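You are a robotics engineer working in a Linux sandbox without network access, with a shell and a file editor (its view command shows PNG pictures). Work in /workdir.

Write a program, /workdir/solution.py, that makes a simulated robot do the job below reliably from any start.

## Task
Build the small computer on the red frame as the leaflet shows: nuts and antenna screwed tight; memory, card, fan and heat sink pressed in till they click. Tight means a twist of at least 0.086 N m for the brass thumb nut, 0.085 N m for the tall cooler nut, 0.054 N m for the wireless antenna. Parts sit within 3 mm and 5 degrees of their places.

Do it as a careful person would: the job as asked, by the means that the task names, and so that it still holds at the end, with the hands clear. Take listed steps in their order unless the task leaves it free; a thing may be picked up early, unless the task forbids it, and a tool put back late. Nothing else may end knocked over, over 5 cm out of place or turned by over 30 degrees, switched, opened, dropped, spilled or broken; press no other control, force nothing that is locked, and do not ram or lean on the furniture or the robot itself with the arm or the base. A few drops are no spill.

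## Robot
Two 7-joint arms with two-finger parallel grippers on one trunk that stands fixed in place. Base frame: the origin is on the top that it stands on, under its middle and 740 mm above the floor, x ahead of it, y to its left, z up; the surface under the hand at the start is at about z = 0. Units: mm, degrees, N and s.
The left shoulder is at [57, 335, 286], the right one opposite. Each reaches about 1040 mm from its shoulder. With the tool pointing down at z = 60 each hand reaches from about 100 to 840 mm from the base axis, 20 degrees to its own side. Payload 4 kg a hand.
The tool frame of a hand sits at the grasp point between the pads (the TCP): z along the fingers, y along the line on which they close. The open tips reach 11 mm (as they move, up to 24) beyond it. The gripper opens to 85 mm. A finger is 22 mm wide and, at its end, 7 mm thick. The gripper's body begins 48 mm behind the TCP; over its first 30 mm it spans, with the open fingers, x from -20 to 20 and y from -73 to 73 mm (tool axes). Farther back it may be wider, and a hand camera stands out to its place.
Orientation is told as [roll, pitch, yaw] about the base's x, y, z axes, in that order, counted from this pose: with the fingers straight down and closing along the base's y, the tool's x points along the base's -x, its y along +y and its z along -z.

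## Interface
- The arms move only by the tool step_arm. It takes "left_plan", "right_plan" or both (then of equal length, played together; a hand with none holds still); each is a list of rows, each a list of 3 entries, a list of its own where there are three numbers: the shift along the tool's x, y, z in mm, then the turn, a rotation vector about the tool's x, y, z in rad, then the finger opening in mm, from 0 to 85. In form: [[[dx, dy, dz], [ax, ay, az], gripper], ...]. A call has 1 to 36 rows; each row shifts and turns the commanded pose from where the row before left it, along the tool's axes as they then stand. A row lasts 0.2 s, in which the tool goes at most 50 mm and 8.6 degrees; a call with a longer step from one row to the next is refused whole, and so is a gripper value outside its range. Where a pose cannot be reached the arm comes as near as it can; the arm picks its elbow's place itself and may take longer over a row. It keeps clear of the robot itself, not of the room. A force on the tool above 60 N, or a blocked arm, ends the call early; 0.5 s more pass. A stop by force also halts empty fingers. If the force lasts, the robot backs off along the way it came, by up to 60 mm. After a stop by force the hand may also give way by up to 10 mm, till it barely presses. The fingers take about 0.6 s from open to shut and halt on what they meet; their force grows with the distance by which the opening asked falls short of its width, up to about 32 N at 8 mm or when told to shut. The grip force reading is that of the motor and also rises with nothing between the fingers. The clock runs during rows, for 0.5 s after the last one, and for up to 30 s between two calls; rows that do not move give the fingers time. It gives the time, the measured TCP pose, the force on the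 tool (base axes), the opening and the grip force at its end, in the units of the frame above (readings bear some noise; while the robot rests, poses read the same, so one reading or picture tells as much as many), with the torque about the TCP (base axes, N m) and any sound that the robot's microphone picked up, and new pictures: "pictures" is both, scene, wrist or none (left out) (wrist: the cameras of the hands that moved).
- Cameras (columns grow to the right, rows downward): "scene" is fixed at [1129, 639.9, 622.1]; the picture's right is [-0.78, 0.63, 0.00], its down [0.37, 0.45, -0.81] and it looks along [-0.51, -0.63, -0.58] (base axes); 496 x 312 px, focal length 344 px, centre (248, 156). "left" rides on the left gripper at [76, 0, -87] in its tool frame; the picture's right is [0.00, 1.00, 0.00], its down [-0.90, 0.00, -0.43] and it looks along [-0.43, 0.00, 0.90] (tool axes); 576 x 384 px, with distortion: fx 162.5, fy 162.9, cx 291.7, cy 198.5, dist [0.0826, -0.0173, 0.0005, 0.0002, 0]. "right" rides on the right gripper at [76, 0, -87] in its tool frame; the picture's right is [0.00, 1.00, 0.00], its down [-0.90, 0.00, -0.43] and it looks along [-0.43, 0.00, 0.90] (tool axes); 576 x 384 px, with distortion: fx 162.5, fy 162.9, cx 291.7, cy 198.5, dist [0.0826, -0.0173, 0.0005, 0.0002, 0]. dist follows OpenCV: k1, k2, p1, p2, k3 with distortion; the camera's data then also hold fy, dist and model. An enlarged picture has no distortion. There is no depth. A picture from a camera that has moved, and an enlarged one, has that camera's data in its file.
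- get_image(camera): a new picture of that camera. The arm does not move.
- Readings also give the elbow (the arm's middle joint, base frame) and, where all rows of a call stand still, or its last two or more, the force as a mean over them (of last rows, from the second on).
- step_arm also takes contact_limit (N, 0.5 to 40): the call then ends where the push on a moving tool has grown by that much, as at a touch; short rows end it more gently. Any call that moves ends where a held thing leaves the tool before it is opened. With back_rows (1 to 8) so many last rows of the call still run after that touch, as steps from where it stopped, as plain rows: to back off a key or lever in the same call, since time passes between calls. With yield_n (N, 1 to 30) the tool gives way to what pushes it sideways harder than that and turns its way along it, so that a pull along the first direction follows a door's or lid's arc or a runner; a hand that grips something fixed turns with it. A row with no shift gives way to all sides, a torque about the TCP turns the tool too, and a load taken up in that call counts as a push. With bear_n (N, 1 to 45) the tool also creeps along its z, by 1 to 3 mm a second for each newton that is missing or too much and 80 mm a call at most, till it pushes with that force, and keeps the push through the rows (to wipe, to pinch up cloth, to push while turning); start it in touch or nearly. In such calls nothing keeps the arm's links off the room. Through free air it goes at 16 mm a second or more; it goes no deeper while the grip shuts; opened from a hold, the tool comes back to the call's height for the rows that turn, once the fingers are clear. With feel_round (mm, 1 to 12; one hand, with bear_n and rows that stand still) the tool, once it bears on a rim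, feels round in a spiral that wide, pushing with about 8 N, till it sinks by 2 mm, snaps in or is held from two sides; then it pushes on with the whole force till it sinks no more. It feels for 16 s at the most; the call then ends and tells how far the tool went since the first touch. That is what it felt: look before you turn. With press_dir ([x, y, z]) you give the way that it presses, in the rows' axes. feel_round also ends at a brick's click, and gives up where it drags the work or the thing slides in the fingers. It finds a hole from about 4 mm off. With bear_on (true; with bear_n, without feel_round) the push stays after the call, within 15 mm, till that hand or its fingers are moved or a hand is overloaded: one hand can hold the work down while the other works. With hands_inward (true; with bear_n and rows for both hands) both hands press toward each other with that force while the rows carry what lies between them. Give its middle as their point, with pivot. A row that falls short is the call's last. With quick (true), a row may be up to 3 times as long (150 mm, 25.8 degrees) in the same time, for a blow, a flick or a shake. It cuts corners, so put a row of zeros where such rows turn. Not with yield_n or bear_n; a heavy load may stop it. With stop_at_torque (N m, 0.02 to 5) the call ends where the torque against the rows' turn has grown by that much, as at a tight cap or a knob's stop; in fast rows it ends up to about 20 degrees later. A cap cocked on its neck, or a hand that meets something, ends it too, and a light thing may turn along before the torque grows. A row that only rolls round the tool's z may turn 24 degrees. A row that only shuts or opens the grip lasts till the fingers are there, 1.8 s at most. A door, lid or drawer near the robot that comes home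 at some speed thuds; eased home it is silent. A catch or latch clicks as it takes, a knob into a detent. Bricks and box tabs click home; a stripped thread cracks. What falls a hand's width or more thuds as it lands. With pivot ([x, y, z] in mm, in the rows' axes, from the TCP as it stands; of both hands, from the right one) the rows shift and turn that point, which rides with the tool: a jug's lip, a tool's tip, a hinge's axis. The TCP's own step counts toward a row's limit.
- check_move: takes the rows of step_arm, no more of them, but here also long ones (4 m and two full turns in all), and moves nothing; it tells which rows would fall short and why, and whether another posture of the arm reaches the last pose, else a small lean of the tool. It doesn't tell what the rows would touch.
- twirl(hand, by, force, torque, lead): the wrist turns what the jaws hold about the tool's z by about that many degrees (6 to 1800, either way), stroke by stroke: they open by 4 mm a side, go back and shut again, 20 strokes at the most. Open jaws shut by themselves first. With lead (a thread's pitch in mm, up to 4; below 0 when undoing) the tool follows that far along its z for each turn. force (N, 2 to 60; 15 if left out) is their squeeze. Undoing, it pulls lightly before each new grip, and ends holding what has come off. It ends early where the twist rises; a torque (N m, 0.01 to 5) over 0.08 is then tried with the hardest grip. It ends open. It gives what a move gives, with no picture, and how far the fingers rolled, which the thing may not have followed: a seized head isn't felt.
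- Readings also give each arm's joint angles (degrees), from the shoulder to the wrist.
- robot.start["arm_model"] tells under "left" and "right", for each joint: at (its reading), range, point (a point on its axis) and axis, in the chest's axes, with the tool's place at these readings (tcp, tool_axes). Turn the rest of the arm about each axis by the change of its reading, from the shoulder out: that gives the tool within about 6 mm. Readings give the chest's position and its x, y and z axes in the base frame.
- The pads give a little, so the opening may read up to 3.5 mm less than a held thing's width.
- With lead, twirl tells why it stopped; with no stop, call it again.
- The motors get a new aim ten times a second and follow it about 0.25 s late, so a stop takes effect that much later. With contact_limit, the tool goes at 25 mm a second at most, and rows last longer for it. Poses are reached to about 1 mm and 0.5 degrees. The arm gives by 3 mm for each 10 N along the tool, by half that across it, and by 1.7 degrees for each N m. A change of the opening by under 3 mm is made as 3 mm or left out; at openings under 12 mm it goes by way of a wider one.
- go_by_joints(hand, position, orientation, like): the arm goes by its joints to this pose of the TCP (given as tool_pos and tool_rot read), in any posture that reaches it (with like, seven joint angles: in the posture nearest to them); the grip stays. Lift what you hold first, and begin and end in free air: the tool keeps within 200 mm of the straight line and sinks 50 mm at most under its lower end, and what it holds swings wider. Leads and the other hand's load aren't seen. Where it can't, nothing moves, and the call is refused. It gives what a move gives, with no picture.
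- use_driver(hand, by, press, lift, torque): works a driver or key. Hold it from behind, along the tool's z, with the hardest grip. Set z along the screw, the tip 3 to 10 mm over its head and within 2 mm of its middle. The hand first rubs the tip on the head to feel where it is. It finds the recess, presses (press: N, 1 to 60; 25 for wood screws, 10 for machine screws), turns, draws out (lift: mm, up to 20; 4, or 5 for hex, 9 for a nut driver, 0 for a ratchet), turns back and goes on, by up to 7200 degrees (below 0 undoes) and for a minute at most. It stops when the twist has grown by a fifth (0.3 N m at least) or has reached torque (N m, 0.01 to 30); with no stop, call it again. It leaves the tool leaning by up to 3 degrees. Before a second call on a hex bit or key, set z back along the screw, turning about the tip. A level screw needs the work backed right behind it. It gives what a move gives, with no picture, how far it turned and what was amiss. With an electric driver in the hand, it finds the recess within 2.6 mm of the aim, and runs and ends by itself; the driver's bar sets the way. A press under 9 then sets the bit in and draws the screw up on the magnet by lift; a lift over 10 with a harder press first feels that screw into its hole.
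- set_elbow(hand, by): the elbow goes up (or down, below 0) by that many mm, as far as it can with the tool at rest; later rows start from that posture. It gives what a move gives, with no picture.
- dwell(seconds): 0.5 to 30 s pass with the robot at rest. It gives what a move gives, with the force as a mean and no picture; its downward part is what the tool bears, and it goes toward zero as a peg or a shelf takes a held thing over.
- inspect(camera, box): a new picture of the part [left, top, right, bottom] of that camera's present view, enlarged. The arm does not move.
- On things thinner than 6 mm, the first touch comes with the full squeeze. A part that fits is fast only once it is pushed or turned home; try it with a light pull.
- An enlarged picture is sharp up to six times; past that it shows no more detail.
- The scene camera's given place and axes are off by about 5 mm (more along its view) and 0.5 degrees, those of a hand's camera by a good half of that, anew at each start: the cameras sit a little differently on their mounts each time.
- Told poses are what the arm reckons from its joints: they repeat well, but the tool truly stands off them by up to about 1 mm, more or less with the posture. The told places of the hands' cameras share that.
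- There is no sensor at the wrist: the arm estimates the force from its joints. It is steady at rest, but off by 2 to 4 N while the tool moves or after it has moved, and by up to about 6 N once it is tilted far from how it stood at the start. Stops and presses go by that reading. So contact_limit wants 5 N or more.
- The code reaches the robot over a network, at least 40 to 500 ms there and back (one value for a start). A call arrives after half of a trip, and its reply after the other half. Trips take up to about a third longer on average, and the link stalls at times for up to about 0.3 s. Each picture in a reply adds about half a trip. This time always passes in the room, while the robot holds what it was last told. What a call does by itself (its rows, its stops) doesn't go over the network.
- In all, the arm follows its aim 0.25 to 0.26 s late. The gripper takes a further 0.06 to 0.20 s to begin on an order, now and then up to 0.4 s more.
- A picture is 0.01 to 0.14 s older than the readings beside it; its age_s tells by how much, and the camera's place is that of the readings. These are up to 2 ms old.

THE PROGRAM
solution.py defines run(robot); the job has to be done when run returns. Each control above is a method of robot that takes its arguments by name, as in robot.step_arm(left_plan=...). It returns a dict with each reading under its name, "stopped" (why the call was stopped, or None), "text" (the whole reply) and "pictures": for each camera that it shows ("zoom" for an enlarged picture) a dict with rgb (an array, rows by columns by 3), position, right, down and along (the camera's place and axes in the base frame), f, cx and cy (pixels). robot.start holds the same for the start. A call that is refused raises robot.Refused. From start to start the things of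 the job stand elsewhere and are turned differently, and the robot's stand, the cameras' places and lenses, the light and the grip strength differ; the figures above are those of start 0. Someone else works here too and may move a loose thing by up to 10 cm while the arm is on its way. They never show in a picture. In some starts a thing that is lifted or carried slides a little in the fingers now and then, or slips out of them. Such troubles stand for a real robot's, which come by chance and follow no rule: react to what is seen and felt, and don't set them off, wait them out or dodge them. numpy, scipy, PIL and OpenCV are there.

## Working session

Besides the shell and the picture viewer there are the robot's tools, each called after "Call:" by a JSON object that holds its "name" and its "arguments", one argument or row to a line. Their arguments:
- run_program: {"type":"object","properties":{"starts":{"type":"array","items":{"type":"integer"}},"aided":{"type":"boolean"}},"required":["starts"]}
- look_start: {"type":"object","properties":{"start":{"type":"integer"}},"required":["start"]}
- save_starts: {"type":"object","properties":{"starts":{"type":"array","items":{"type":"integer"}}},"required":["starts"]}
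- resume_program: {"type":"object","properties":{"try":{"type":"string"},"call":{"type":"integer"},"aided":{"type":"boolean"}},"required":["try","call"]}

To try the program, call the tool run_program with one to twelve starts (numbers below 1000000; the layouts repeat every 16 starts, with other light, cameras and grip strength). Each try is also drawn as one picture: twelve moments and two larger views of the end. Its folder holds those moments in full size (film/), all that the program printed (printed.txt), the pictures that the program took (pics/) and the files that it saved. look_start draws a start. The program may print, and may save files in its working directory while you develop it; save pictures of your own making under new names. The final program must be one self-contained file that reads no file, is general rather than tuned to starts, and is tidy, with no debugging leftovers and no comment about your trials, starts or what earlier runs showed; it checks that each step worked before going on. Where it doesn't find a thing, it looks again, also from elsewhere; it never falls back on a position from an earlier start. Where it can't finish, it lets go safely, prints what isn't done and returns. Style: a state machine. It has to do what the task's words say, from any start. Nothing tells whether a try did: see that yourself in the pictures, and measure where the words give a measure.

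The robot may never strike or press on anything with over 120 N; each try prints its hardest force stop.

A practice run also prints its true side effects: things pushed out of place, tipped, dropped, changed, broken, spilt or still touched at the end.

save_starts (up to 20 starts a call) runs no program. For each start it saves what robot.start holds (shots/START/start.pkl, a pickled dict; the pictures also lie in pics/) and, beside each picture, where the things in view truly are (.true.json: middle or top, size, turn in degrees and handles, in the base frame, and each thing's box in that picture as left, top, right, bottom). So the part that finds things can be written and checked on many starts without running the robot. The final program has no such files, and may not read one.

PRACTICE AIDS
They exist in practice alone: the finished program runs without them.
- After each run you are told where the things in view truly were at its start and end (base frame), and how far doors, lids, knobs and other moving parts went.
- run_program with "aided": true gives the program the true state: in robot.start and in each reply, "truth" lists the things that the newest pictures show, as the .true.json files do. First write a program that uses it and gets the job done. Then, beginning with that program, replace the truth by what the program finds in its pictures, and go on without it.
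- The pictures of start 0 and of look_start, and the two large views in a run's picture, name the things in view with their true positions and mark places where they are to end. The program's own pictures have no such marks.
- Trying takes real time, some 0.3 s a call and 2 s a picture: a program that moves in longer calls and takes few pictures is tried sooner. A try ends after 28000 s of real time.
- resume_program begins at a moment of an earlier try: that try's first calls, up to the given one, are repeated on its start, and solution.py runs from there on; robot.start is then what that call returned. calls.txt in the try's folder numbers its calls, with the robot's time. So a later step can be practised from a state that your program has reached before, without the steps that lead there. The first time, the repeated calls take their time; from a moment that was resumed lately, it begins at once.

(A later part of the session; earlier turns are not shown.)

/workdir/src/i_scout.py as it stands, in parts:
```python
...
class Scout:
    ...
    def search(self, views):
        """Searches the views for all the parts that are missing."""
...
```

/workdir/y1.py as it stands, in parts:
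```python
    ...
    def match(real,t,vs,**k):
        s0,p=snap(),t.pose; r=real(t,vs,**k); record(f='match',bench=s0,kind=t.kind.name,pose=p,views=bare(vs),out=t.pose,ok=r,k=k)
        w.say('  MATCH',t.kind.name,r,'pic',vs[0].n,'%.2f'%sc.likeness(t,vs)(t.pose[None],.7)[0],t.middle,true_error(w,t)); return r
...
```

```bash
cd /workdir && ls runs/017_start32 && cut -c1-260 runs/017_start32/log.txt | grep -v "inspect" | sed -n 1,200p | awk 'NR>22'
```

```text
D.pkl
calls.txt
film
film.png
log.txt
pics
printed.txt
solution.py
#58 t92 step_ r 4  [679.1, -499.2, 220.3] [-0.1, 0.0, -90.2] F [-1.3, 1.2, -0.2] w 85.1 J7 95.6 
  CAND motherboard [('0.73', [725.0, -294.0, 44.0], 'err [0.4 0.5] foot'), ('0.38', [748.0, -224.0, 52.0], 'err [22.8 70.8] fo'), ('0.33', [787.0, -343.0, 46.0], 'err [ 61.9 -48.5] '), ('0.30', [664.0, -368.0, 46.0], 'err [-60.9 -73.4] ')]
  CAND power supply [('0.86', [750.0, 301.0, 25.0], 'err [-0.1  0.9] fo'), ('0.47', [517.0, -90.0, 29.0], 'err [-233.1 -389.9'), ('0.46', [522.0, 218.0, 25.0], 'err [-227.5  -81.5'), ('0.45', [534.0, -323.0, 19.0], 'err [-215.6 -622.7')]
  CAND graphics card [('0.72', [536.0, -74.0, 37.0], 'err [1.4 1.4] foot'), ('0.50', [535.0, -13.0, 35.0], 'err [ 0.1 62.5] fo'), ('0.46', [535.0, -127.0, 35.0], 'err [ -0.3 -52.1] '), ('0.41', [542.0, 238.0, 39.0], 'err [  7.4 312.5] ')]
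  CAND drive [('0.73', [538.0, 307.0, 58.0], 'err [-2.1  1.8] fo'), ('0.71', [542.0, 199.0, 54.0], 'err [ 1.5 -0.9] fo'), ('0.47', [535.0, 230.0, 51.0], 'err [-5.  29.9] fo')]
  CAND memory module [('0.74', [736.0, 226.0, 23.0], 'err [0.8 1. ] foot'), ('0.72', [735.0, 181.0, 29.0], 'err [-0.2  1.2] fo'), ('0.56', [775.0, 180.0, 28.0], 'err [40.4 -0.1] fo'), ('0.55', [777.0, 227.0, 22.0], 'err [42.4  2.1] fo')]
  CAND cooler [('0.77', [565.0, -379.0, 19.0], 'err [-0.1  0.8] fo'), ('0.49', [825.0, -293.0, 20.0], 'err [260.4  86.8] '), ('0.48', [831.0, -360.0, 14.0], 'err [266.5  20.5] '), ('0.46', [825.0, -261.0, 17.0], 'err [260.5 118.5] ')]
  CAND fan [('0.86', [522.0, -299.0, 15.0], 'err [0.4 1. ] foot'), ('0.44', [731.0, 199.0, 13.0], 'err [208.7 499.4] '), ('0.41', [688.0, 193.0, 8.0], 'err [166.  492.9] '), ('0.39', [766.0, 199.0, 13.0], 'err [244.4 499.2] ')]
  CAND processor [('0.78', [780.0, 371.0, 18.0], 'err [0.2 1.1] foot'), ('0.38', [777.0, 356.0, 20.0], 'err [ -3.4 -14.2] '), ('0.32', [534.0, -389.0, 6.0], 'err [-246.4 -759. '), ('0.32', [534.0, -369.0, 7.0], 'err [-246.3 -738.6')]
  CAND heat sink [('0.73', [532.0, -203.0, 13.0], 'err [-1.2  0.3] fo')]
  CAND brass thumb nut [('0.73', [693.0, 356.0, 15.0], 'err [-0.5  0.6] fo'), ('0.69', [476.0, 220.0, 7.0], 'err [0.3 0.1] foot'), ('0.44', [393.0, 121.0, 4.0], 'err [-82.9 -99.1] '), ('0.37', [594.0, 376.0, 11.0], 'err [-100.4   21. ')]
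  CAND tall cooler nut [('0.85', [532.0, 107.0, 23.0], 'err [-2.9  1.8] fo'), ('0.78', [536.0, 45.0, 24.0], 'err [0.5 0.3] foot'), ('0.59', [544.0, 273.0, 23.0], 'err [  9.5 168.3] '), ('0.57', [519.0, -466.0, 26.0], 'err [ -16.  -510.8')]
  CAND antenna [('0.72', [595.0, 376.0, 33.0], 'err [-0.   0.8] fo'), ('0.60', [729.0, 194.0, 31.0], 'err [ 134.  -180.7'), ('0.60', [694.0, 194.0, 28.0], 'err [  98.5 -181.1'), ('0.59', [731.0, -213.0, 32.0], 'err [ 136.2 -588.2')]
== choose motherboard t92 real 207
== locate motherboard t92 real 207
#62 t120 step_ r 6  [724.9, -303.7, 185.6] [-0.1, -0.2, -96.3] F [0.4, -0.5, 1.0] w 85.1 J7 73.7 
#64 t123 step_ r 13  [715.6, -295.0, 185.6] [0.0, 0.0, -176.6] F [0.1, 0.6, 0.9] w 85.1 J7 -4.0 
  MATCH motherboard True pic 40 0.75 [ 725.  -294.3   44.5] err [-0.   0.7] foot +0.3 yaw +0.0 tilt 0/0
== pick motherboard t123 real 237
#66 t127 step_ r 5  [725.7, -368.5, 97.0] [0.2, 0.2, 180.0] F [-0.6, 0.1, 0.4] w 29.9 J7 -1.5 
  CONFIRM True pic 42 0.68 moved [-0.4 -0.2  0.1  0.  -0.   0. ] err [-0.4  0.5] foot +0.3 yaw +0.0 tilt 0/0
#68 t130 step_ r 9 {'contact_limit': 7} [724.9, -368.8, 62.5] [0.2, 0.1, 180.0] F [0.7, -0.9, 2.2] w 29.9 J7 -1.7 
#69 t132 step_ r 3  [725.0, -368.5, 63.5] [0.2, 0.1, -180.0] F [0.7, 1.1, 1.6] w 22.1 J7 -1.7 
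  FOLLOW pic 43 slid 0.0 0.0 shown-pose [ 0.8 -0.2 -0.6  0.3 -0.1  0. ] err [-1.3  0.5] foot -0.5 yaw +0.0 tilt 0/0
#71 t134 step_ r 4 {'contact_limit': 22} [725.1, -368.4, 80.8] [-0.1, -0.1, 180.0] F [-0.8, 0.5, -2.2] w 22.1 J7 -1.3 
== carry motherboard t134 real 261
== seat motherboard t134 real 261
#72 t136 step_ r 8  [683.9, -138.0, 102.6] [-0.1, 0.0, -180.0] F [-0.5, -0.6, -1.0] w 22.1 J7 -21.9 
  FOLLOW pic 44 slid 0.0 0.0 shown-pose [ 0.8 -0.2 -0.6  0.3 -0.1  0. ] err [-1.5 -0.3] foot +0.3 yaw +0.1 tilt 0/0
  ALIGN True pic 44 sup 0.69 by [ 0.5 -1.1  0.5] frame [684.4 -65.4   0.5   0. ]
#74 t139 step_ r 5  [684.9, -139.7, 78.4] [0.1, 0.5, -180.0] F [0.5, 0.0, -1.8] w 22.1 J7 -22.2 
  FOLLOW pic 45 slid 0.0 0.0 shown-pose [ 0.8 -0.2 -0.6  0.3 -0.1  0. ] err [-2.2 -0. ] foot +0.4 yaw +0.0 tilt 1/0
  ALIGN True pic 45 sup 0.72 by [ 0.  -0.2 -0. ] frame [684.5 -65.6   0.5  -0. ]
#76 t142 step_ r 6 {'contact_limit': 7} [684.9, -138.5, 61.5] [-0.1, 0.1, 180.0] F [0.6, 1.1, -0.8] w 22.1 J7 -22.1 stopped in row 6 (right hand): the force on the tool changed by as much as was asked
#77 t143 step_ r 2 {'contact_limit': 9} [685.0, -138.6, 61.4] [-0.3, 0.2, 180.0] F [-0.8, 3.7, 3.6] w 22.1 J7 -22.0 
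== let_go motherboard t143 real 289
  HEIGHT 0.1 rest 0.0 []
#78 t145 step_ r 3  [684.9, -138.6, 61.4] [-0.3, 0.3, 180.0] F [0.5, 1.8, 0.3] w 30.4 J7 -22.1 
#79 t147 step_ r 3  [684.6, -140.0, 91.2] [0.1, 0.0, -180.0] F [0.2, -0.4, 1.7] w 30.4 J7 -21.7 
#80 t148 step_ r 3  [685.0, -139.6, 96.0] [-0.3, 0.3, -180.0] F [0.6, 1.2, 0.7] w 30.4 J7 -21.6 
== verify motherboard t148 real 297
#81 t150 step_ r 5  [674.7, -61.6, 185.2] [0.1, 0.1, 163.5] F [0.1, -0.6, -0.5] w 85.1 J7 -42.2 
#83 t154 step_ r 13  [685.5, -54.3, 184.4] [-0.1, 0.0, 83.3] F [0.3, 0.2, 1.2] w 85.1 J7 -118.9 
  ALIGN True pic 46 sup 0.76 by [ 0.   1.2 -0.3] frame [684.5 -64.4   0.2   0.1]
  MATCH motherboard True pic 46 0.79 [684.9 -64.8  42.4] err [-1.1  1.2] foot +0.1 yaw +0.1 tilt 0/0
== mount motherboard t154 real 309
== choose brass thumb nut t154 real 309
== locate brass thumb nut t154 real 309
#85 t159 step_ r 14  [399.5, -500.7, 329.9] [0.1, 0.1, 154.2] F [0.7, 1.6, -0.4] w 85.1 J7 0.8 
#86 t162 step_ l 11  [465.7, 222.7, 72.3] [-0.3, 0.0, 164.9] F [0.1, 0.5, 0.6] w 85.1 J7 -15.7 
#88 t167 step_ l 17  [471.7, 211.7, 101.6] [-0.3, -0.1, -115.6] F [-0.3, 1.8, 0.3] w 85.1 J7 -80.7 
  MATCH brass thumb nut False pic 48 0.17 [476.3 220.1   7.1] err [ 17.3 -80.9] foot -1.2 yaw +0.0 tilt 3/0
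#90 t169 step_ l 5  [472.2, 211.6, 132.8] [-0.1, -0.1, -115.1] F [-0.8, 1.1, -1.2] w 85.1 J7 -80.9 
#92 t173 step_ l 15  [466.4, 223.2, 132.6] [0.0, 0.0, 164.6] F [1.4, 1.5, 0.8] w 85.1 J7 -12.5 
  CAND brass thumb nut [('0.79', [460.0, 301.0, 8.0], 'err [ 0.5 -0.2] fo'), ('0.41', [399.0, 127.0, 17.0], 'err [-76.8 -93.2] '), ('0.39', [387.0, 123.0, 5.0], 'err [-89.1 -96.6] '), ('0.37', [367.0, 129.0, 7.0], 'err [-108.9  -91.2')]
#94 t176 step_ l 5  [449.8, 301.2, 74.0] [-0.1, -0.2, 175.2] F [0.6, 0.4, 0.4] w 85.1 J7 -13.5 
#96 t180 step_ l 16  [457.0, 290.9, 106.2] [0.0, 0.1, -105.0] F [-1.3, 2.3, -0.1] w 85.1 J7 -79.9 
  MATCH brass thumb nut True pic 52 0.84 [459.5 301.1   7. ] err [0.5 0.1] foot -1.0 yaw +0.0 tilt 0/0
== pick brass thumb nut t180 real 354
#98 t192 step_ l 29  [459.5, 303.0, 48.8] [0.0, 5.3, 82.8] F [-1.5, 0.9, 0.3] w 22.8 J7 65.2 
  CONFIRM True pic 54 0.78 moved [-0.1 -0.3  0.   0.  -0.  -0. ] err [ 0.4 -0.2] foot -1.0 yaw +0.0 tilt 0/0
#100 t195 step_ l 6 {'contact_limit': 7} [459.8, 302.4, 29.3] [-0.3, 4.9, 82.9] F [0.5, 0.7, 0.6] w 22.8 J7 63.0 
#101 t196 step_ l 3  [459.6, 302.4, 29.5] [-0.2, 4.9, 82.8] F [0.5, 0.3, 0.2] w 14.7 J7 63.1 
  FOLLOW pic 55 slid 0.0 0.0 shown-pose [-0.2 -0.  -1.2 -0.  -0.6 -0. ] err [-0.1 -0.7] foot -1.1 yaw +0.0 tilt 0/0
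#103 t198 step_ l 4 {'contact_limit': 22} [460.1, 302.7, 47.7] [-0.3, 4.9, 82.9] F [-0.4, 1.8, 0.0] w 14.7 J7 64.5 
== carry brass thumb nut t198 real 385
== seat brass thumb nut t198 real 385
#104 t203 step_ l 17  [608.5, -138.2, 94.9] [0.2, 4.9, 135.0] F [-0.4, 1.9, -0.5] w 14.7 J7 -2.3 
  FOLLOW pic 56 slid 0.0 0.0 shown-pose [-0.2 -0.  -1.2 -0.  -0.6 -0. ] err [ 1.4 -0.7] foot -1.1 yaw +0.0 tilt 0/0
  ALIGN True pic 56 sup 0.84 by [ 1.2 -0.7  0.2] frame [685.8 -65.1   0.4   0. ] err [0.2 0.4] foot +0.4 yaw +0.0 tilt 0/0
#106 t205 step_ l 5  [610.2, -138.3, 71.1] [0.2, 4.9, 135.0] F [-0.3, 1.5, -0.5] w 14.7 J7 -2.5 
  FOLLOW pic 57 slid 0.0 0.0 shown-pose [-0.2 -0.  -1.2 -0.  -0.6 -0. ] err [ 0.8 -0.8] foot -1.6 yaw +0.0 tilt 0/0
  ALIGN True pic 57 sup 0.85 by [-0.  -0.4  0.1] frame [685.8 -65.5   0.5   0. ] err [0.2 0.1] foot +0.5 yaw +0.0 tilt 0/0
#108 t207 step_ l 4 {'contact_limit': 7} [609.5, -139.1, 58.9] [0.2, 4.8, 135.0] F [0.2, 0.3, -5.5] w 14.0 J7 -2.7 stopped in row 4 (left hand): the force on the tool changed by as much as was asked
#109 t208 step_ l 1 {'contact_limit': 9} [609.3, -139.1, 59.0] [-0.3, 4.9, 134.9] F [-2.5, 2.3, -7.5] w 14.0 J7 -3.0 
== let_go brass thumb nut t208 real 414
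  HEIGHT 2.2 rest 4.3 []
#110 t211 step_ l 3  [609.7, -139.4, 58.9] [-0.2, 4.9, 135.0] F [-1.3, 1.3, 0.4] w 22.8 J7 -2.9 
#111 t212 step_ l 2  [609.7, -139.1, 83.4] [-0.2, 5.0, 135.0] F [-0.5, 1.8, -0.7] w 22.8 J7 -2.5 
#112 t214 step_ l 3  [609.8, -139.6, 78.2] [-0.2, 4.9, 135.0] F [-0.7, 1.4, 0.5] w 22.8 J7 -2.5 
== verify brass thumb nut t214 real 425
#113 t218 step_ l 18  [398.3, 499.1, 330.6] [0.0, 0.2, -154.1] F [-0.1, 0.3, 0.6] w 22.8 J7 -0.1 
#114 t221 step_ r 12  [602.2, -143.7, 102.4] [0.0, 0.0, -160.4] F [1.2, -0.6, -1.1] w 85.1 J7 -7.4 
#116 t225 step_ r 13  [606.2, -131.8, 102.3] [-0.1, -0.2, 119.4] F [1.2, 0.1, 0.3] w 85.1 J7 -76.6 
  ALIGN True pic 58 sup 0.83 by [-1.2  0.5 -0.1] frame [684.5 -64.9   0.4   0. ] err [-1.1  0.6] foot +0.4 yaw +0.0 tilt 0/0
  MATCH brass thumb nut True pic 58 0.77 [ 609.8 -139.7   38.9] err [-0.2  0.3] foot +0.9 yaw +0.0 tilt 0/0
== screw brass thumb nut t225 real 444
#118 t229 step_ r 12  [399.5, -499.5, 330.6] [0.1, 0.2, 154.3] F [1.0, -0.8, -0.5] w 85.1 J7 2.3 
#119 t234 step_ l 18  [608.2, -139.6, 80.1] [1.2, -0.1, -120.7] F [0.1, 0.7, 0.4] w 22.8 J7 -101.1 
  ALIGN True pic 60 sup 0.88 by [ 1.4  0.4 -0. ] frame [685.8 -64.5   0.4   0.1] err [0.3 1.1] foot +0.4 yaw +0.1 tilt 0/0
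#121 t236 step_ l 6 {'contact_limit': 7} [610.8, -139.2, 58.7] [1.2, -0.1, -120.7] F [-1.4, 3.8, 0.5] w 22.8 J7 -101.0 
#122 t249 step_ l 33  [610.0, -139.7, 58.4] [0.5, -1.4, -61.5] F [0.6, 2.5, -0.3] w 23.2 J7 -148.0 
#123 t262 step_ l 35  [610.4, -139.4, 58.9] [0.3, -1.6, -49.3] F [0.0, 1.0, -0.2] w 23.2 J7 -158.6 
#124 t275 step_ l 35  [609.8, -139.2, 58.4] [0.1, -1.5, -48.1] F [0.1, 1.8, -0.6] w 23.2 J7 -161.4 
#125 t289 step_ l 35  [610.8, -139.3, 58.8] [0.3, -1.5, -49.5] F [-1.1, 1.9, -0.8] w 22.8 J7 -160.0 
#126 t302 step_ l 35  [610.8, -139.4, 58.9] [0.2, -1.4, -49.2] F [-1.2, 0.7, 0.7] w 22.8 J7 -159.0 
#127 t314 step_ l 31  [610.6, -139.6, 59.9] [1.6, 0.3, -148.6] F [-0.8, 0.4, 0.7] w 23.2 J7 -62.5 
#128 t315 step_ l 1  [610.4, -138.2, 58.7] [1.4, 0.8, -148.7] F [-1.4, 1.2, 1.2] w 23.2 J7 -62.3 
#129 t345 twirl l 0 {'by': 720, 'torque': 0.12} [610.0, -139.1, 58.7] [-0.9, 0.5, 73.6] F [-1.2, 1.9, 0.7] w 22.1 J7 68.7 fingers rolled: 369.0 | strokes: 4 | stopped: the twist at the wrist rose to the torque asked for
#130 t346 step_ l 1  [610.7, -139.3, 59.3] [-1.3, 0.6, 73.6] F [-1.0, 1.6, 0.9] w 22.1 J7 68.9 
#131 t357 twirl l 0 {'by': 720, 'torque': 0.12} [610.3, -139.0, 59.2] [-1.1, 0.7, 69.6] F [-0.1, 1.6, 0.9] w 22.1 J7 72.8 fingers rolled: 2.0 | strokes: 2 | stopped: the twist at the wrist rose to the torque asked for
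#132 t358 step_ l 2  [609.3, -138.4, 81.1] [-1.1, 0.7, 69.6] F [-0.5, 1.3, 0.1] w 22.1 J7 72.5 
== mount brass thumb nut t358 real 777
== choose brass thumb nut t358 real 777
== locate brass thumb nut t358 real 777
#133 t362 step_ l 17  [689.2, 365.4, 80.9] [0.0, 0.0, 102.1] F [-0.8, 1.6, 0.0] w 85.1 J7 89.8 
#135 t366 step_ l 15  [682.0, 355.6, 80.7] [0.1, 0.2, -177.9] F [-1.1, 1.9, 1.7] w 85.1 J7 18.6 
  MATCH brass thumb nut True pic 61 0.85 [694.  355.5  13.5] err [0.  0.5] foot -0.5 yaw +0.0 tilt 0/0
== pick brass thumb nut t366 real 790
#137 t371 step_ l 10  [689.7, 357.4, 56.6] [0.2, 10.1, 152.7] F [-0.3, 1.2, 0.2] w 23.2 J7 54.0 
  CONFIRM True pic 63 0.76 moved [ 0.2 -0.5  0.   0.  -0.  -0. ] err [0.2 0.1] foot -0.5 yaw +0.0 tilt 0/0
#139 t374 step_ l 6 {'contact_limit': 7} [689.2, 357.0, 37.1] [0.2, 10.1, 152.7] F [1.4, 2.4, 0.2] w 23.2 J7 54.7 
#140 t375 step_ l 3  [689.2, 357.1, 37.4] [0.2, 10.1, 152.7] F [1.5, 2.6, 1.2] w 14.5 J7 54.7 
  FOLLOW pic 64 slid 0.0 0.0 shown-pose [-0.4 -0.1 -1.  -0.  -0.1 -0. ] err [ 0.6 -1.1] foot -0.7 yaw +0.0 tilt 0/1
#142 t377 step_ l 4 {'contact_limit': 22} [689.4, 357.4, 55.0] [0.2, 10.1, 152.7] F [0.0, 1.6, -0.1] w 14.5 J7 53.9 
== carry brass thumb nut t377 real 811
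== seat brass thumb nut t377 real 811
#143 t380 step_ l 12  [756.5, 13.1, 96.0] [-0.1, 10.3, 150.2] F [-0.8, 2.1, 0.5] w 14.5 J7 12.2 
  FOLLOW pic 65 slid 0.0 0.0 shown-pose [-0.4 -0.1 -1.  -0.  -0.1 -0. ] err [ 2. -1.] foot -0.3 yaw +0.0 tilt 0/0
  ALIGN True pic 65 sup 0.72 by [ 0.8 -0.7  0. ] frame [686.6 -65.2   0.4   0.1] err [ 1.  -0.6] foot +0.4 yaw +0.1 tilt 0/0
#145 t383 step_ l 5  [756.8, 11.4, 72.2] [-0.1, 9.9, 150.1] F [-0.2, 0.7, 0.8] w 14.5 J7 12.2 
  FOLLOW pic 66 slid 0.0 0.0 shown-pose [-0.4 -0.1 -1.  -0.  -0.1 -0. ] err [ 1.3 -0.3] foot -0.9 yaw +0.0 tilt 0/0
  ALIGN True pic 66 sup 0.71 by [-0.  -0.1 -0.1] frame [686.5 -65.2   0.3   0. ] err [ 0.9 -0.7] foot +0.3 yaw +0.0 tilt 0/0
#147 t385 step_ l 4 {'contact_limit': 7} [755.9, 13.0, 61.6] [-0.1, 9.9, 150.1] F [0.4, 1.9, 1.8] w 14.0 J7 12.9 stopped in row 4 (left hand): the force on the tool changed by as much as was asked
#148 t387 step_ l 2 {'contact_limit': 9} [756.0, 13.1, 61.5] [0.0, 9.9, 150.1] F [0.4, 1.8, 2.0] w 14.0 J7 12.9 stopped in row 2 (left hand): the force on the tool changed by as much as was asked
== let_go brass thumb nut t387 real 833
  HEIGHT 3.9 rest 4.3 []
#149 t388 step_ l 3  [756.8, 12.6, 61.6] [0.0, 9.9, 150.1] F [0.1, 1.7, 1.2] w 22.8 J7 12.8 
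#150 t390 step_ l 2  [757.0, 13.5, 80.8] [0.0, 9.9, 150.1] F [-0.4, 1.5, 0.8] w 22.8 J7 12.2 
== verify brass thumb nut t390 real 837
#151 t391 step_ l 4  [751.7, 14.5, 102.8] [-0.1, 9.5, 155.0] F [0.3, 0.8, 0.0] w 85.1 J7 6.8 
#153 t395 step_ l 13  [763.6, 20.0, 103.9] [-11.1, 1.8, 74.9] F [-1.6, 2.6, 0.0] w 85.1 J7 85.2 
  ALIGN True pic 67 sup 0.74 by [-0.4  0.3 -1.2] frame [686.3 -65.2  -0.9   0.2] err [ 0.7 -0.6] foot -0.9 yaw +0.2 tilt 0/0
  MATCH brass thumb nut True pic 67 0.80 [760.8  10.2  37.5] err [0.8 0.2] foot -0.5 yaw +0.0 tilt 0/0
== screw brass thumb nut t395 real 847
#155 t402 step_ l 27  [753.9, 12.8, 81.1] [9.8, -1.8, -105.2] F [0.1, 0.7, -0.2] w 22.3 J7 -90.2 
  ALIGN True pic 69 sup 0.75 by [ 0.2 -0.1  0.1] frame [686.4 -65.2  -0.8   0.2] err [ 0.9 -0.6] foot -0.8 yaw +0.2 tilt 0/0
#157 t405 step_ l 7 {'contact_limit': 7} [758.5, 10.8, 57.3] [9.9, -1.8, -104.9] F [0.1, 2.1, 3.1] w 22.3 J7 -90.9 
#158 t417 step_ l 32  [758.2, 10.8, 56.2] [1.9, -10.0, -35.6] F [0.6, 1.8, -0.6] w 22.8 J7 -155.5 
#159 t430 step_ l 35  [758.0, 10.7, 56.4] [1.2, -10.0, -31.1] F [1.0, 2.3, 0.2] w 22.8 J7 -160.9 
#160 t444 step_ l 35  [757.2, 10.9, 56.3] [1.1, -10.1, -31.8] F [1.2, 1.4, 0.4] w 22.8 J7 -159.6 
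#161 t458 step_ l 35  [758.0, 10.4, 56.4] [1.1, -10.0, -31.7] F [-0.1, 1.4, 0.2] w 22.8 J7 -160.2 
#162 t471 step_ l 35  [758.2, 10.8, 56.3] [1.3, -10.0, -31.9] F [-0.7, 1.2, -0.4] w 22.8 J7 -159.9 
#163 t483 step_ l 31  [758.1, 11.2, 56.8] [9.8, 2.9, -131.3] F [0.8, 1.7, 0.9] w 22.8 J7 -62.8 
#164 t484 step_ l 1  [758.1, 11.1, 57.0] [9.8, 2.9, -131.4] F [0.8, 1.5, 0.8] w 22.8 J7 -62.7 
#165 t524 twirl l 0 {'by': 720, 'torque': 0.12} [757.0, 11.9, 60.2] [-2.7, 9.8, 136.0] F [-0.5, 2.4, -0.1] w 22.8 J7 24.4 fingers rolled: 286.0 | strokes: 6 | stopped: the twist at the wrist rose to the torque asked for
```

```bash
cd /workdir && cat > lg.py <<'E'
import sys,re
# lg.py run from_pattern_or_call to_call [all]
f=sys.argv[1]; a=int(sys.argv[2]) if len(sys.argv)>2 else 0; b=int(sys.argv[3]) if len(sys.argv)>3 else 9999; mode=sys.argv[4] if len(sys.argv)>4 else 'n'
import glob
f=glob.glob('/workdir/runs/*%s'%f)[-1] if '/' not in f else f
n=0
for l in open(f+'/log.txt'):
    l=l.rstrip()
    m=re.match(r'#(\d+)',l)
    if m: n=int(m.group(1))
    if not a<=n<=b or 'inspect' in l: continue
    if l.startswith('  CAND') and mode!='a': l=l[:150]
    if m and mode!='a':
        if mode=='q' and not re.search('stopped|heard|REFUSED|twirl',l): continue
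        if mode=='n' and not re.search("stopped|heard|REFUSED|twirl|{| 3  ",l): continue
    if mode=='q' and re.match(r'== (choose|carry|let_go|mount|locate|pick)',l): continue
    l=l.replace('the force on the tool changed by as much as was asked','touch').replace(' (left hand)','').replace(' (right hand)','').replace("{'contact_limit': ",'cl').replace('step_ ','').replace('stopped in row','STOP').replace(', ',' ').replace('shown-pose','sp').replace('the twist at the wrist rose to the torque asked for','TIGHT')
    l=re.sub(r' real \d+','',l); l=re.sub(r' +',' ',l).replace('[ ','[').replace('. ',' ').replace('.]',']')
    print(l[:230])
E
python3 lg.py 017_start35 80 300 n
```

```text
 ALIGN True pic 46 sup 0.79 by [0.9 0.8 -0.3] frame [685.2 -65.8 0.6 -0.1]
 MATCH motherboard True pic 46 0.80 [685.7 -66 42.3] err [-0.3 -0 ] foot -0.0 yaw -0.1 tilt 0/0
== mount motherboard t146
== choose heat sink t146
== locate heat sink t146
 MATCH heat sink True pic 48 0.75 [499.9 -315.5 12.9] err [-0.1 -0.5] foot -0.2 yaw +0.6 tilt 29/29
== pick heat sink t155
 CONFIRM True pic 50 0.73 moved [0.1 -0.2 0 -0 0 0 ] err [-0 -0.8] foot -0.2 yaw +0.6 tilt 29/29
#90 t161 r 6 cl7} [500.0 -316.9 37.6] [-1.7 -1.5 176.4] F [-0.3 -0.7 0.4] w 29.7 J7 -22.9
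#91 t163 r 3 [500.1 -316.7 37.8] [-1.7 -1.5 176.9] F [-0.1 -1.1 0.2] w 22.1 J7 -22.6
 FOLLOW pic 51 slid 0.0 0.0 sp [0.2 -0 -0.5 0.3 -0.3 -0.4] err [-0.3 -0.8] foot -0.3 yaw +0.9 tilt 29/29
#93 t164 r 4 cl22} [500.6 -317.3 56.2] [-1.7 -1.5 176.9] F [0.0 0.1 -1.0] w 22.1 J7 -21.6
== carry heat sink t164
== put_down heat sink t164
 FOLLOW pic 52 slid 4.2 0.4 sp [0.2 -0 -0.5 0.3 -0.3 -0.4] err [-0.4 2.2] foot -1.9 yaw -0.1 tilt 0/1
== carry heat sink t169
== put_down heat sink t169
 FOLLOW pic 53 slid 0.0 0.0 sp [0.2 -0 -0.5 0.3 -0.3 -0.4] err [-1 2.4] foot -1.8 yaw -0.1 tilt 0/1
#98 t173 r 4 cl7} [561.1 -239.5 37.2] [-0.3 -30.6 90.3] F [-3.2 -0.7 6.7] w 22.1 J7 -65.5
== let_go heat sink t173
 HEIGHT -22.3 rest 1.0 []
#99 t175 r 3 [561.0 -239.6 37.2] [-0.2 -30.7 90.2] F [-2.1 0.6 1.6] w 30.8 J7 -65.5
== locate heat sink t176
 MATCH heat sink True pic 54 0.83 [560.8 -228 14.8] err [-0.2 -1 ] foot +0.3 yaw -0.1 tilt 0/0
== pick heat sink t182
 CONFIRM True pic 56 0.71 moved [0.6 0.5 -0 -0 -0 -0.1] err [0.4 -0.5] foot +0.2 yaw -0.2 tilt 0/0
#107 t188 r 5 cl7} [561.7 -227.7 40.0] [0.1 -0.1 -90.0] F [-1.2 0.1 0.8] w 30.4 J7 45.1
#108 t189 r 3 [561.8 -227.7 40.2] [0.1 0.0 -90.0] F [-0.6 0.1 0.9] w 22.1 J7 45.1
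 FOLLOW pic 57 slid 0.0 0.0 sp [0.7 0 -0.2 -0.1 -0.1 0.1] err [0 -1.1] foot -0.1 yaw -0.0 tilt 0/0
#110 t191 r 4 cl22} [561.7 -227.4 58.5] [0.2 0.0 -90.0] F [-1.1 0.5 -0.7] w 22.1 J7 46.0
== carry heat sink t191
== seat heat sink t191
 FOLLOW pic 58 slid 0.0 0.0 sp [0.7 0 -0.2 -0.1 -0.1 0.1] err [0 -0.8] foot +0.1 yaw -0.1 tilt 0/0
 ALIGN True pic 58 sup 0.90 by [0.3 -0.1 -0.5] frame [685.5 -65.8 0 -0.1] err [-0 -0] foot +0.0 yaw -0.2 tilt 0/0
 FOLLOW pic 59 slid 0.0 0.0 sp [0.7 0 -0.2 -0.1 -0.1 0.1] err [-0.2 -0.9] foot +0.5 yaw -0.1 tilt 0/0
 ALIGN True pic 59 sup 0.82 by [0.1 -0.1 0.2] frame [685.6 -65.9 0.2 -0.1] err [0.1 -0.2] foot +0.2 yaw -0.2 tilt 0/0
#115 t198 r 4 cl7} [722.2 -106.4 61.5] [-0.1 0.0 -90.1] F [-1.0 -2.2 2.1] w 22.1 J7 59.6 STOP 4: touch
#116 t199 r 2 cl9} [722.3 -106.4 61.4] [-0.2 0.0 -90.0] F [-4.5 -2.7 7.6] w 22.1 J7 59.9
== let_go heat sink t204
 HEIGHT 1.3 rest 1.0 []
#119 t206 r 3 [722.1 -106.1 61.5] [-0.1 0.0 -90.1] F [-2.2 -1.9 1.5] w 30.8 J7 59.7
#121 t208 r 3 [722.4 -106.7 77.1] [-0.1 0.0 -90.1] F [-0.7 0.1 -0.8] w 30.8 J7 60.2
== verify heat sink t208
 ALIGN True pic 60 sup 0.88 by [-0 0 0.1] frame [685.6 -66 0.3 -0.1] err [0 -0.2] foot +0.3 yaw -0.1 tilt 0/0
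 MATCH heat sink True pic 60 0.67 [721.9 -109.5 35.8] err [-0.1 -4.5] foot +0.3 yaw -0.3 tilt 0/0
== set_back heat sink t214 it sits 3.3 mm aside 1.1 mm high and 0 degrees off
== recover heat sink t214
#126 t216 r 3 [712.5 -109.2 104.4] [-0.1 -0.1 -161.0] F [-0.4 0.1 0.3] w 85.1 J7 -9.0
 ALIGN True pic 62 sup 0.92 by [-0.3 -0.1 -0.1] frame [685.5 -66.1 0.2 0.1] err [-0.1 -0.3] foot +0.2 yaw +0.1 tilt 0/0
== locate heat sink t219
 MATCH heat sink True pic 63 0.63 [720.7 -107.3 35 ] err [-1.3 -2.3] foot -0.5 yaw -0.1 tilt 0/0
== pick heat sink t225
 CONFIRM True pic 65 0.52 moved [1.6 0.9 0.1 -0 -0 -0.1] err [0.3 -1.4] foot -0.5 yaw -0.2 tilt 0/0
#135 t231 r 5 cl7} [722.0 -106.0 60.5] [0.2 0.0 -90.3] F [-0.9 -0.7 2.0] w 30.4 J7 59.4
#136 t233 r 3 [722.1 -106.1 60.4] [0.2 0.0 -90.2] F [-0.9 -0.7 2.1] w 22.1 J7 59.4
 FOLLOW pic 66 slid 3.5 29.0 sp [0 -0 0 0 0 -0] err [0.2 0.7] foot -2.7 yaw -0.2 tilt 29/0
#138 t235 r 4 cl22} [722.3 -106.2 78.9] [0.2 0.1 -90.2] F [-0.6 0.2 -0.4] w 22.1 J7 60.0
== carry heat sink t235
== put_down heat sink t235
 FOLLOW pic 67 slid 0.0 0.0 sp [0 -0 0 0 0 -0] err [0.3 1.8] foot +4.5 yaw +0.1 tilt 0/29
#141 t240 r 4 cl7} [560.5 -201.9 40.4] [0.1 -28.8 -89.9] F [-1.1 -0.6 2.1] w 22.1 J7 30.6 STOP 4: touch
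#142 t241 r 3 cl9} [560.8 -202.3 40.4] [0.1 -28.8 -90.0] F [-0.5 -0.3 1.7] w 22.1 J7 30.6 STOP 3: touch
== set_back heat sink t241 something is in the way
== recover heat sink t241
== carry heat sink t241
== put_down heat sink t241
 FOLLOW pic 68 slid 0.0 0.0 sp [0 -0 0 0 0 -0] err [-0.3 2 ] foot +4.7 yaw -0.3 tilt 0/29
#145 t245 r 4 cl7} [561.2 -202.1 40.2] [-0.1 -29.3 -90.2] F [-1.8 0.3 1.8] w 22.1 J7 31.1 STOP 4: touch
#146 t247 r 3 cl9} [560.9 -202.4 40.3] [0.1 -28.9 -90.4] F [-1.9 0.0 1.8] w 22.1 J7 30.9 STOP 3: touch
== set_back heat sink t247 something is in the way
#148 t251 r 10 cl7} [451.5 -95.2 35.7] [0.0 -29.1 -90.2] F [-0.1 -0.5 0.7] w 22.1 J7 15.7 STOP 7: touch
#149 t252 r 7 cl9} [451.8 -95.0 35.7] [0.0 -29.1 -90.2] F [-0.3 -0.1 0.4] w 22.1 J7 15.8 STOP 3: touch
== let_go heat sink t252
 HEIGHT -20.2 rest 1.0 []
#150 t254 r 3 [451.8 -95.0 35.7] [0.0 -29.1 -90.2] F [0.4 -0.3 -0.7] w 30.8 J7 15.7
== choose processor t255
== locate processor t255
 MATCH processor True pic 69 0.79 [779.9 369.4 18.3] err [-0.1 -0.6] foot -0.7 yaw +0.2 tilt 0/0
== pick processor t267
 CONFIRM True pic 71 0.74 moved [0.5 -0.1 0 0 0 -0 ] err [0.4 -0.7] foot -0.6 yaw +0.1 tilt 0/0
#159 t276 l 5 cl7} [780.4 372.2 41.6] [-0.1 4.9 90.1] F [-0.5 -0.9 1.6] w 43.7 J7 93.2
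#160 t278 l 3 [780.4 372.1 42.8] [-0.1 4.9 90.1] F [-0.6 -1.1 3.4] w 34.7 J7 93.1
 FOLLOW pic 72 slid 0.2 3.1 sp [0 0 0 0 0 0] err [-0 -1.1] foot -1.9 yaw +0.4 tilt 3/2
#162 t280 l 4 cl22} [780.4 371.4 60.5] [-0.1 4.9 90.1] F [0.0 -0.2 -0.4] w 34.7 J7 93.2
== carry processor t280
== seat processor t280
#163 t281 l 15 [778.2 363.0 109.8] [-1.4 4.9 90.0] F [1.0 0.0 -0.1] w 0.0 J7 92.1 STOP 3: the held thing left the tool
== set_back processor t281 it slipped out of the fingers
== recover processor t281
 ALIGN True pic 73 sup 0.92 by [-0.6 0.8 -0.2] frame [685 -65.3 0 0.2] err [-0.6 0.5] foot +0.0 yaw +0.2 tilt 0/0
== locate processor t284
 MATCH processor True pic 74 0.68 [766 361.9 17.5] err [-1 -0.1] foot +4.1 yaw +0.3 tilt 13/29
== pick processor t292
 CONFIRM True pic 76 0.61 moved [0 -0 -0 -0 -0 0.3] err [-0.9 -0.1] foot +4.1 yaw +0.6 tilt 13/29
#172 t296 l 6 cl7} [762.9 362.3 40.8] [0.0 7.7 177.8] F [-1.7 -0.6 0.3] w 42.8 J7 3.7
#173 t297 l 3 [763.0 362.3 41.4] [0.0 7.7 177.8] F [-1.9 -0.8 0.8] w 39.6 J7 3.7
#174 t299 l 3 [763.0 362.3 41.4] [0.0 7.7 177.8] F [-1.7 -0.7 0.2] w 48.1 J7 3.7
== set_back processor t299 the fingers did not shut on it
== recover processor t299
#175 t300 l 3 [763.0 362.3 41.4] [0.0 7.7 177.8] F [-1.6 -0.6 0.4] w 55.9 J7 3.7
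== locate processor t300
 MATCH processor True pic 77 0.86 [766.7 362.2 17.9] err [-0.3 -0.8] foot -0.7 yaw -0.2 tilt 29/29
== pick processor t306
 CONFIRM True pic 79 0.79 moved [0.2 -0.1 0 0 -0 -0 ] err [-0.1 -0.9] foot -0.7 yaw -0.2 tilt 29/29
#182 t312 l 8 cl7} [757.1 361.8 39.8] [-0.9 24.2 178.0] F [-0.6 -0.3 0.2] w 43.2 J7 -2.4
#183 t314 l 3 [757.1 361.8 40.1] [-0.9 24.2 178.0] F [-0.6 -0.3 0.2] w 35.2 J7 -2.4
 FOLLOW pic 80 slid 0.0 0.0 sp [0.1 -0.1 -0.6 -0 -0.9 0.1] err [0.4 -1.1] foot -0.8 yaw -0.2 tilt 29/29
#185 t316 l 4 cl22} [756.6 362.0 57.4] [-0.9 24.2 178.0] F [0.5 -1.2 -0.9] w 35.2 J7 -2.1
== carry processor t316
== put_down processor t316
 FOLLOW pic 81 slid 0.0 0.0 sp [0.1 -0.1 -0.6 -0 -0.9 0.1] err [-0.9 -0 ] foot -1.5 yaw +0.7 tilt 0/0
#188 t322 l 4 cl7} [550.1 -185.9 32.2] [0.0 -4.9 -119.8] F [-1.3 -0.6 2.4] w 34.7 J7 -100.9
== let_go processor t322
 HEIGHT -23.6 rest 0.0 []
#189 t324 l 3 [550.2 -185.6 29.5] [0.0 -4.9 -120.0] F [-0.9 -0.3 -1.6] w 43.7 J7 -100.6
== locate processor t325
 MATCH processor True pic 82 0.84 [549.5 -188.5 8.9] err [-0.5 -0.5] foot -0.1 yaw -0.5 tilt 0/0
== pick processor t336
 CONFIRM True pic 84 0.78 moved [-0.1 -0 0 0 0 0 ] err [-0.6 -0.5] foot -0.1 yaw -0.5 tilt 0/0
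#198 t341 r 4 cl7} [549.7 -188.7 32.3] [-0.1 0.1 149.3] F [0.6 0.4 0.4] w 43.7 J7 -51.0
#199 t343 r 3 [549.4 -188.8 32.6] [-0.1 0.1 149.9] F [-1.1 -0.9 0.5] w 34.7 J7 -50.6
 FOLLOW pic 85 slid 0.0 0.0 sp [0.5 -0 -0.5 -0.1 0.7 0.1] err [0 0] foot +0.0 yaw -0.2 tilt 0/0
#201 t345 r 4 cl22} [549.6 -188.9 51.1] [-0.1 0.1 149.9] F [-1.5 -0.2 -2.6] w 34.7 J7 -50.3
== carry processor t345
== seat processor t345
 FOLLOW pic 86 slid 0.0 0.0 sp [0.5 -0 -0.5 -0.1 0.7 0.1] err [-0.3 -0.3] foot -0.2 yaw +0.5 tilt 0/0
 ALIGN True pic 86 sup 0.90 by [0.1 -0.4 0.4] frame [685.1 -65.9 0.5 -0 ] err [-0.5 -0.1] foot +0.5 yaw -0.1 tilt 0/0
 FOLLOW pic 87 slid 0.0 0.0 sp [0.5 -0 -0.5 -0.1 0.7 0.1] err [-0.4 -0.3] foot +0.5 yaw +0.0 tilt 0/0
 ALIGN True pic 87 sup 0.88 by [-0.1 0.2 -0.2] frame [685 -65.7 0.3 -0.1] err [-0.5 0.1] foot +0.3 yaw -0.1 tilt 0/0
#206 t352 r 4 cl7} [661.3 -70.8 55.9] [-0.1 0.1 90.0] F [-3.2 0.0 4.0] w 34.7 J7 -108.1
== let_go processor t352
 HEIGHT 0.3 rest 0.0 []
#207 t354 r 3 [661.2 -70.9 55.9] [-0.1 0.1 90.1] F [-1.1 0.7 -1.3] w 43.2 J7 -108.1
#209 t356 r 3 [661.7 -70.7 68.5] [-0.1 0.1 89.5] F [-1.9 0.8 -1.5] w 43.2 J7 -108.6
== verify processor t356
 ALIGN True pic 88 sup 0.87 by [0 -0.2 -0.2] frame [685.1 -65.9 0.1 -0 ] err [-0.5 -0.1] foot +0.1 yaw -0.1 tilt 0/0
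 MATCH processor True pic 88 0.82 [660.8 -70.9 32.7] err [-0.2 0.1] foot +0.7 yaw -0.2 tilt 0/0
== mount processor t362
== choose cooler t362
== locate cooler t362
 MATCH cooler True pic 90 0.77 [565 -380.2 18.9] err [-0 -0.2] foot -2.8 yaw +0.9 tilt 5/0
== pick cooler t369
 CONFIRM False pic 92 0.18 moved [0 0 0 0 0 0] err [-90 26.8] foot -2.8 yaw +6.9 tilt 5/0
== set_back cooler t372 it is not where it was
== recover cooler t372
#220 t374 r 3 [565.2 -376.0 70.1] [4.6 -0.7 -179.1] F [-1.1 -0.5 1.7] w 70.4 J7 -5.6
== locate cooler t374
#221 t375 r 3 [555.5 -378.6 118.2] [0.0 0.2 175.2] F [-0.5 0.4 -0.5] w 85.1 J7 -4.4
 MATCH cooler False pic 93 0.16 [565 -380.2 18.9] err [-90 26.8] foot -2.8 yaw +6.9 tilt 5/0
#225 t380 r 3 [564.1 -370.5 178.4] [-0.1 0.0 95.1] F [0.0 -0.8 -0.2] w 85.1 J7 -73.0
 CAND cooler [('0.72' [655.0 -407.0 19.0] 'err [-0.3 -0.2] fo') ('0.54' [698.0 -462.0 52.0] 'err [43 -55.1] ') ('0.51' [648.0 -435.0 
 MATCH cooler True pic 97 0.76 [654.8 -406.9 18.7] err [-0.2 0.1] foot -3.6 yaw +0.2 tilt 7/0
== pick cooler t390
 CONFIRM True pic 99 0.68 moved [0.2 -0 -0 0 0 0.4] err [-0 0] foot -3.6 yaw +0.6 tilt 7/0
#235 t397 r 8 cl7} [667.2 -405.5 40.6] [7.2 0.2 174.8] F [-1.7 -0.1 0.4] w 62.3 J7 -6.8
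#236 t398 r 3 [667.4 -405.1 41.0] [7.1 0.3 174.7] F [-0.8 -0.2 1.0] w 55.2 J7 -6.8
 FOLLOW pic 100 slid 5.8 4.0 sp [0 0 0 -0 -0 0] err [0.1 -2.2] foot -11.5 yaw +1.2 tilt 8/0
#238 t400 r 4 cl22} [666.9 -405.3 58.4] [7.1 0.3 174.7] F [0.7 -0.9 -3.6] w 55.2 J7 -6.5
== carry cooler t400
== seat cooler t400
 FOLLOW pic 101 slid 0.0 0.0 sp [0 0 0 -0 -0 0] err [0.5 -1 ] foot -0.1 yaw +1.1 tilt 0/8
 ALIGN True pic 101 sup 0.83 by [0.5 -0 -0.2] frame [685.5 -66 -0.1 -0.1] err [-0 -0.2] foot -0.1 yaw -0.2 tilt 0/0
 FOLLOW pic 102 slid 0.0 0.0 sp [0 0 0 -0 -0 0] err [-0.4 -1.5] foot +0.6 yaw +1.1 tilt 0/8
 ALIGN True pic 102 sup 0.76 by [-0.1 -0.1 0.1] frame [685.4 -66.1 -0 -0.1] err [-0.2 -0.3] foot -0.0 yaw -0.1 tilt 0/0
#243 t408 r 7 cl7} [674.4 -71.7 72.1] [0.0 -4.0 -179.9] F [-1.6 0.6 -0.7] w 55.2 J7 -23.1 STOP 7: touch
#244 t409 r 1 cl9} [674.9 -71.1 71.7] [0.2 -3.8 179.6] F [-1.3 -0.9 2.0] w 55.2 J7 -23.7
== let_go cooler t409
 HEIGHT -3.0 rest 0.0 []
#245 t411 r 3 [674.4 -70.6 70.2] [-0.1 -4.3 179.7] F [-1.8 -0.7 -1.4] w 62.1 J7 -23.5
== verify cooler t412
 ALIGN True pic 103 sup 0.84 by [-0.5 1.5 -0.1] frame [684.9 -64.7 -0.1 -0.3] err [-0.6 0 ] foot -0.1 yaw -0.4 tilt 0/0
 MATCH cooler True pic 103 0.74 [659.8 -69.6 47.8] err [-0.2 -0.6] foot -0.2 yaw +0.1 tilt 0/0
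== mount cooler t417
== choose fan t417
== locate fan t417
 MATCH fan True pic 105 0.88 [601.8 -300.3 13.7] err [-0.2 -0.3] foot +0.2 yaw -0.6 tilt 0/0
== pick fan t424
 CONFIRM True pic 107 0.73 moved [0.3 -0.4 0 0 0 -0 ] err [0.1 -0.7] foot +0.2 yaw -0.6 tilt 0/0
#257 t429 r 6 cl7} [602.6 -300.6 34.2] [-0.1 0.0 -178.8] F [0.5 -0.5 0.4] w 58.0 J7 -10.2
#258 t431 r 3 [602.7 -300.5 34.6] [-0.1 0.0 -178.8] F [0.2 -0.7 0.2] w 49.9 J7 -10.2
 FOLLOW pic 108 slid 0.0 0.0 sp [0.5 -0 -0 0 -0.4 -0 ] err [-0.5 -0.5] foot -0.2 yaw +0.2 tilt 0/0
#260 t433 r 4 cl22} [602.4 -301.3 52.8] [-0.1 0.1 -178.8] F [-0.7 0.1 -0.7] w 49.9 J7 -9.9
== carry fan t433
== seat fan t433
 FOLLOW pic 109 slid 0.0 0.0 sp [0.5 -0 -0 0 -0.4 -0 ] err [-0.3 -0.9] foot +0.3 yaw -0.6 tilt 0/0
 ALIGN True pic 109 sup 0.81 by [-0.1 -0.1 -0 ] frame [684.9 -64.9 -0.1 -0.4] err [-0.7 -0.1] foot -0.1 yaw -0.4 tilt 0/0
 FOLLOW pic 110 slid 0.0 0.0 sp [0.5 -0 -0 0 -0.4 -0 ] err [-0.5 -0.8] foot +0.3 yaw -0.1 tilt 0/0
 ALIGN True pic 110 sup 0.68 by [0.1 -0.1 0 ] frame [685 -65 -0.1 -0.4] err [-0.6 -0.2] foot -0.1 yaw -0.4 tilt 0/0
#265 t440 r 4 cl7} [661.0 -69.8 86.7] [0.0 0.0 178.9] F [-0.3 0.7 2.2] w 49.9 J7 -28.9 STOP 4: touch
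#266 t441 r 2 cl9} [661.2 -69.9 86.5] [-0.1 0.1 178.9] F [-1.5 0.5 8.4] w 49.9 J7 -28.9
== let_go fan t446
 HEIGHT 1.5 rest 1.0 []
#269 t448 r 3 [662.0 -69.5 86.4] [-0.2 0.3 178.9] F [-0.1 0.0 1.4] w 58.9 J7 -28.9
#271 t450 r 3 [660.9 -69.4 106.6] [0.3 0.0 178.9] F [-1.0 -0.3 -0.2] w 58.9 J7 -28.8
== verify fan t450
 ALIGN True pic 111 sup 0.70 by [0.3 0.2 0.2] frame [685.3 -64.8 0.1 -0.3] err [-0.3 -0 ] foot +0.1 yaw -0.4 tilt 0/0
 MATCH fan True pic 111 0.84 [661.4 -70.3 65.8] err [-0.6 -0.3] foot +0.3 yaw -0.1 tilt 0/0
== press fan t455
#277 t465 r 5 cl7} [662.2 -70.6 96.9] [0.0 0.0 -66.0] F [-3.4 -1.8 5.4] w 0.0 J7 78.0
#280 t472 r 11 [661.7 -70.4 96.0] [0.2 0.0 -66.0] F [-0.7 -1.5 4.5] w 0.0 J7 77.9 heard: snap
#282 t475 r 3 [661.3 -70.9 111.8] [0.0 0.1 -66.0] F [-1.2 0.7 -0.9] w 0.0 J7 78.4
== mount fan t475
== choose [] t475
```

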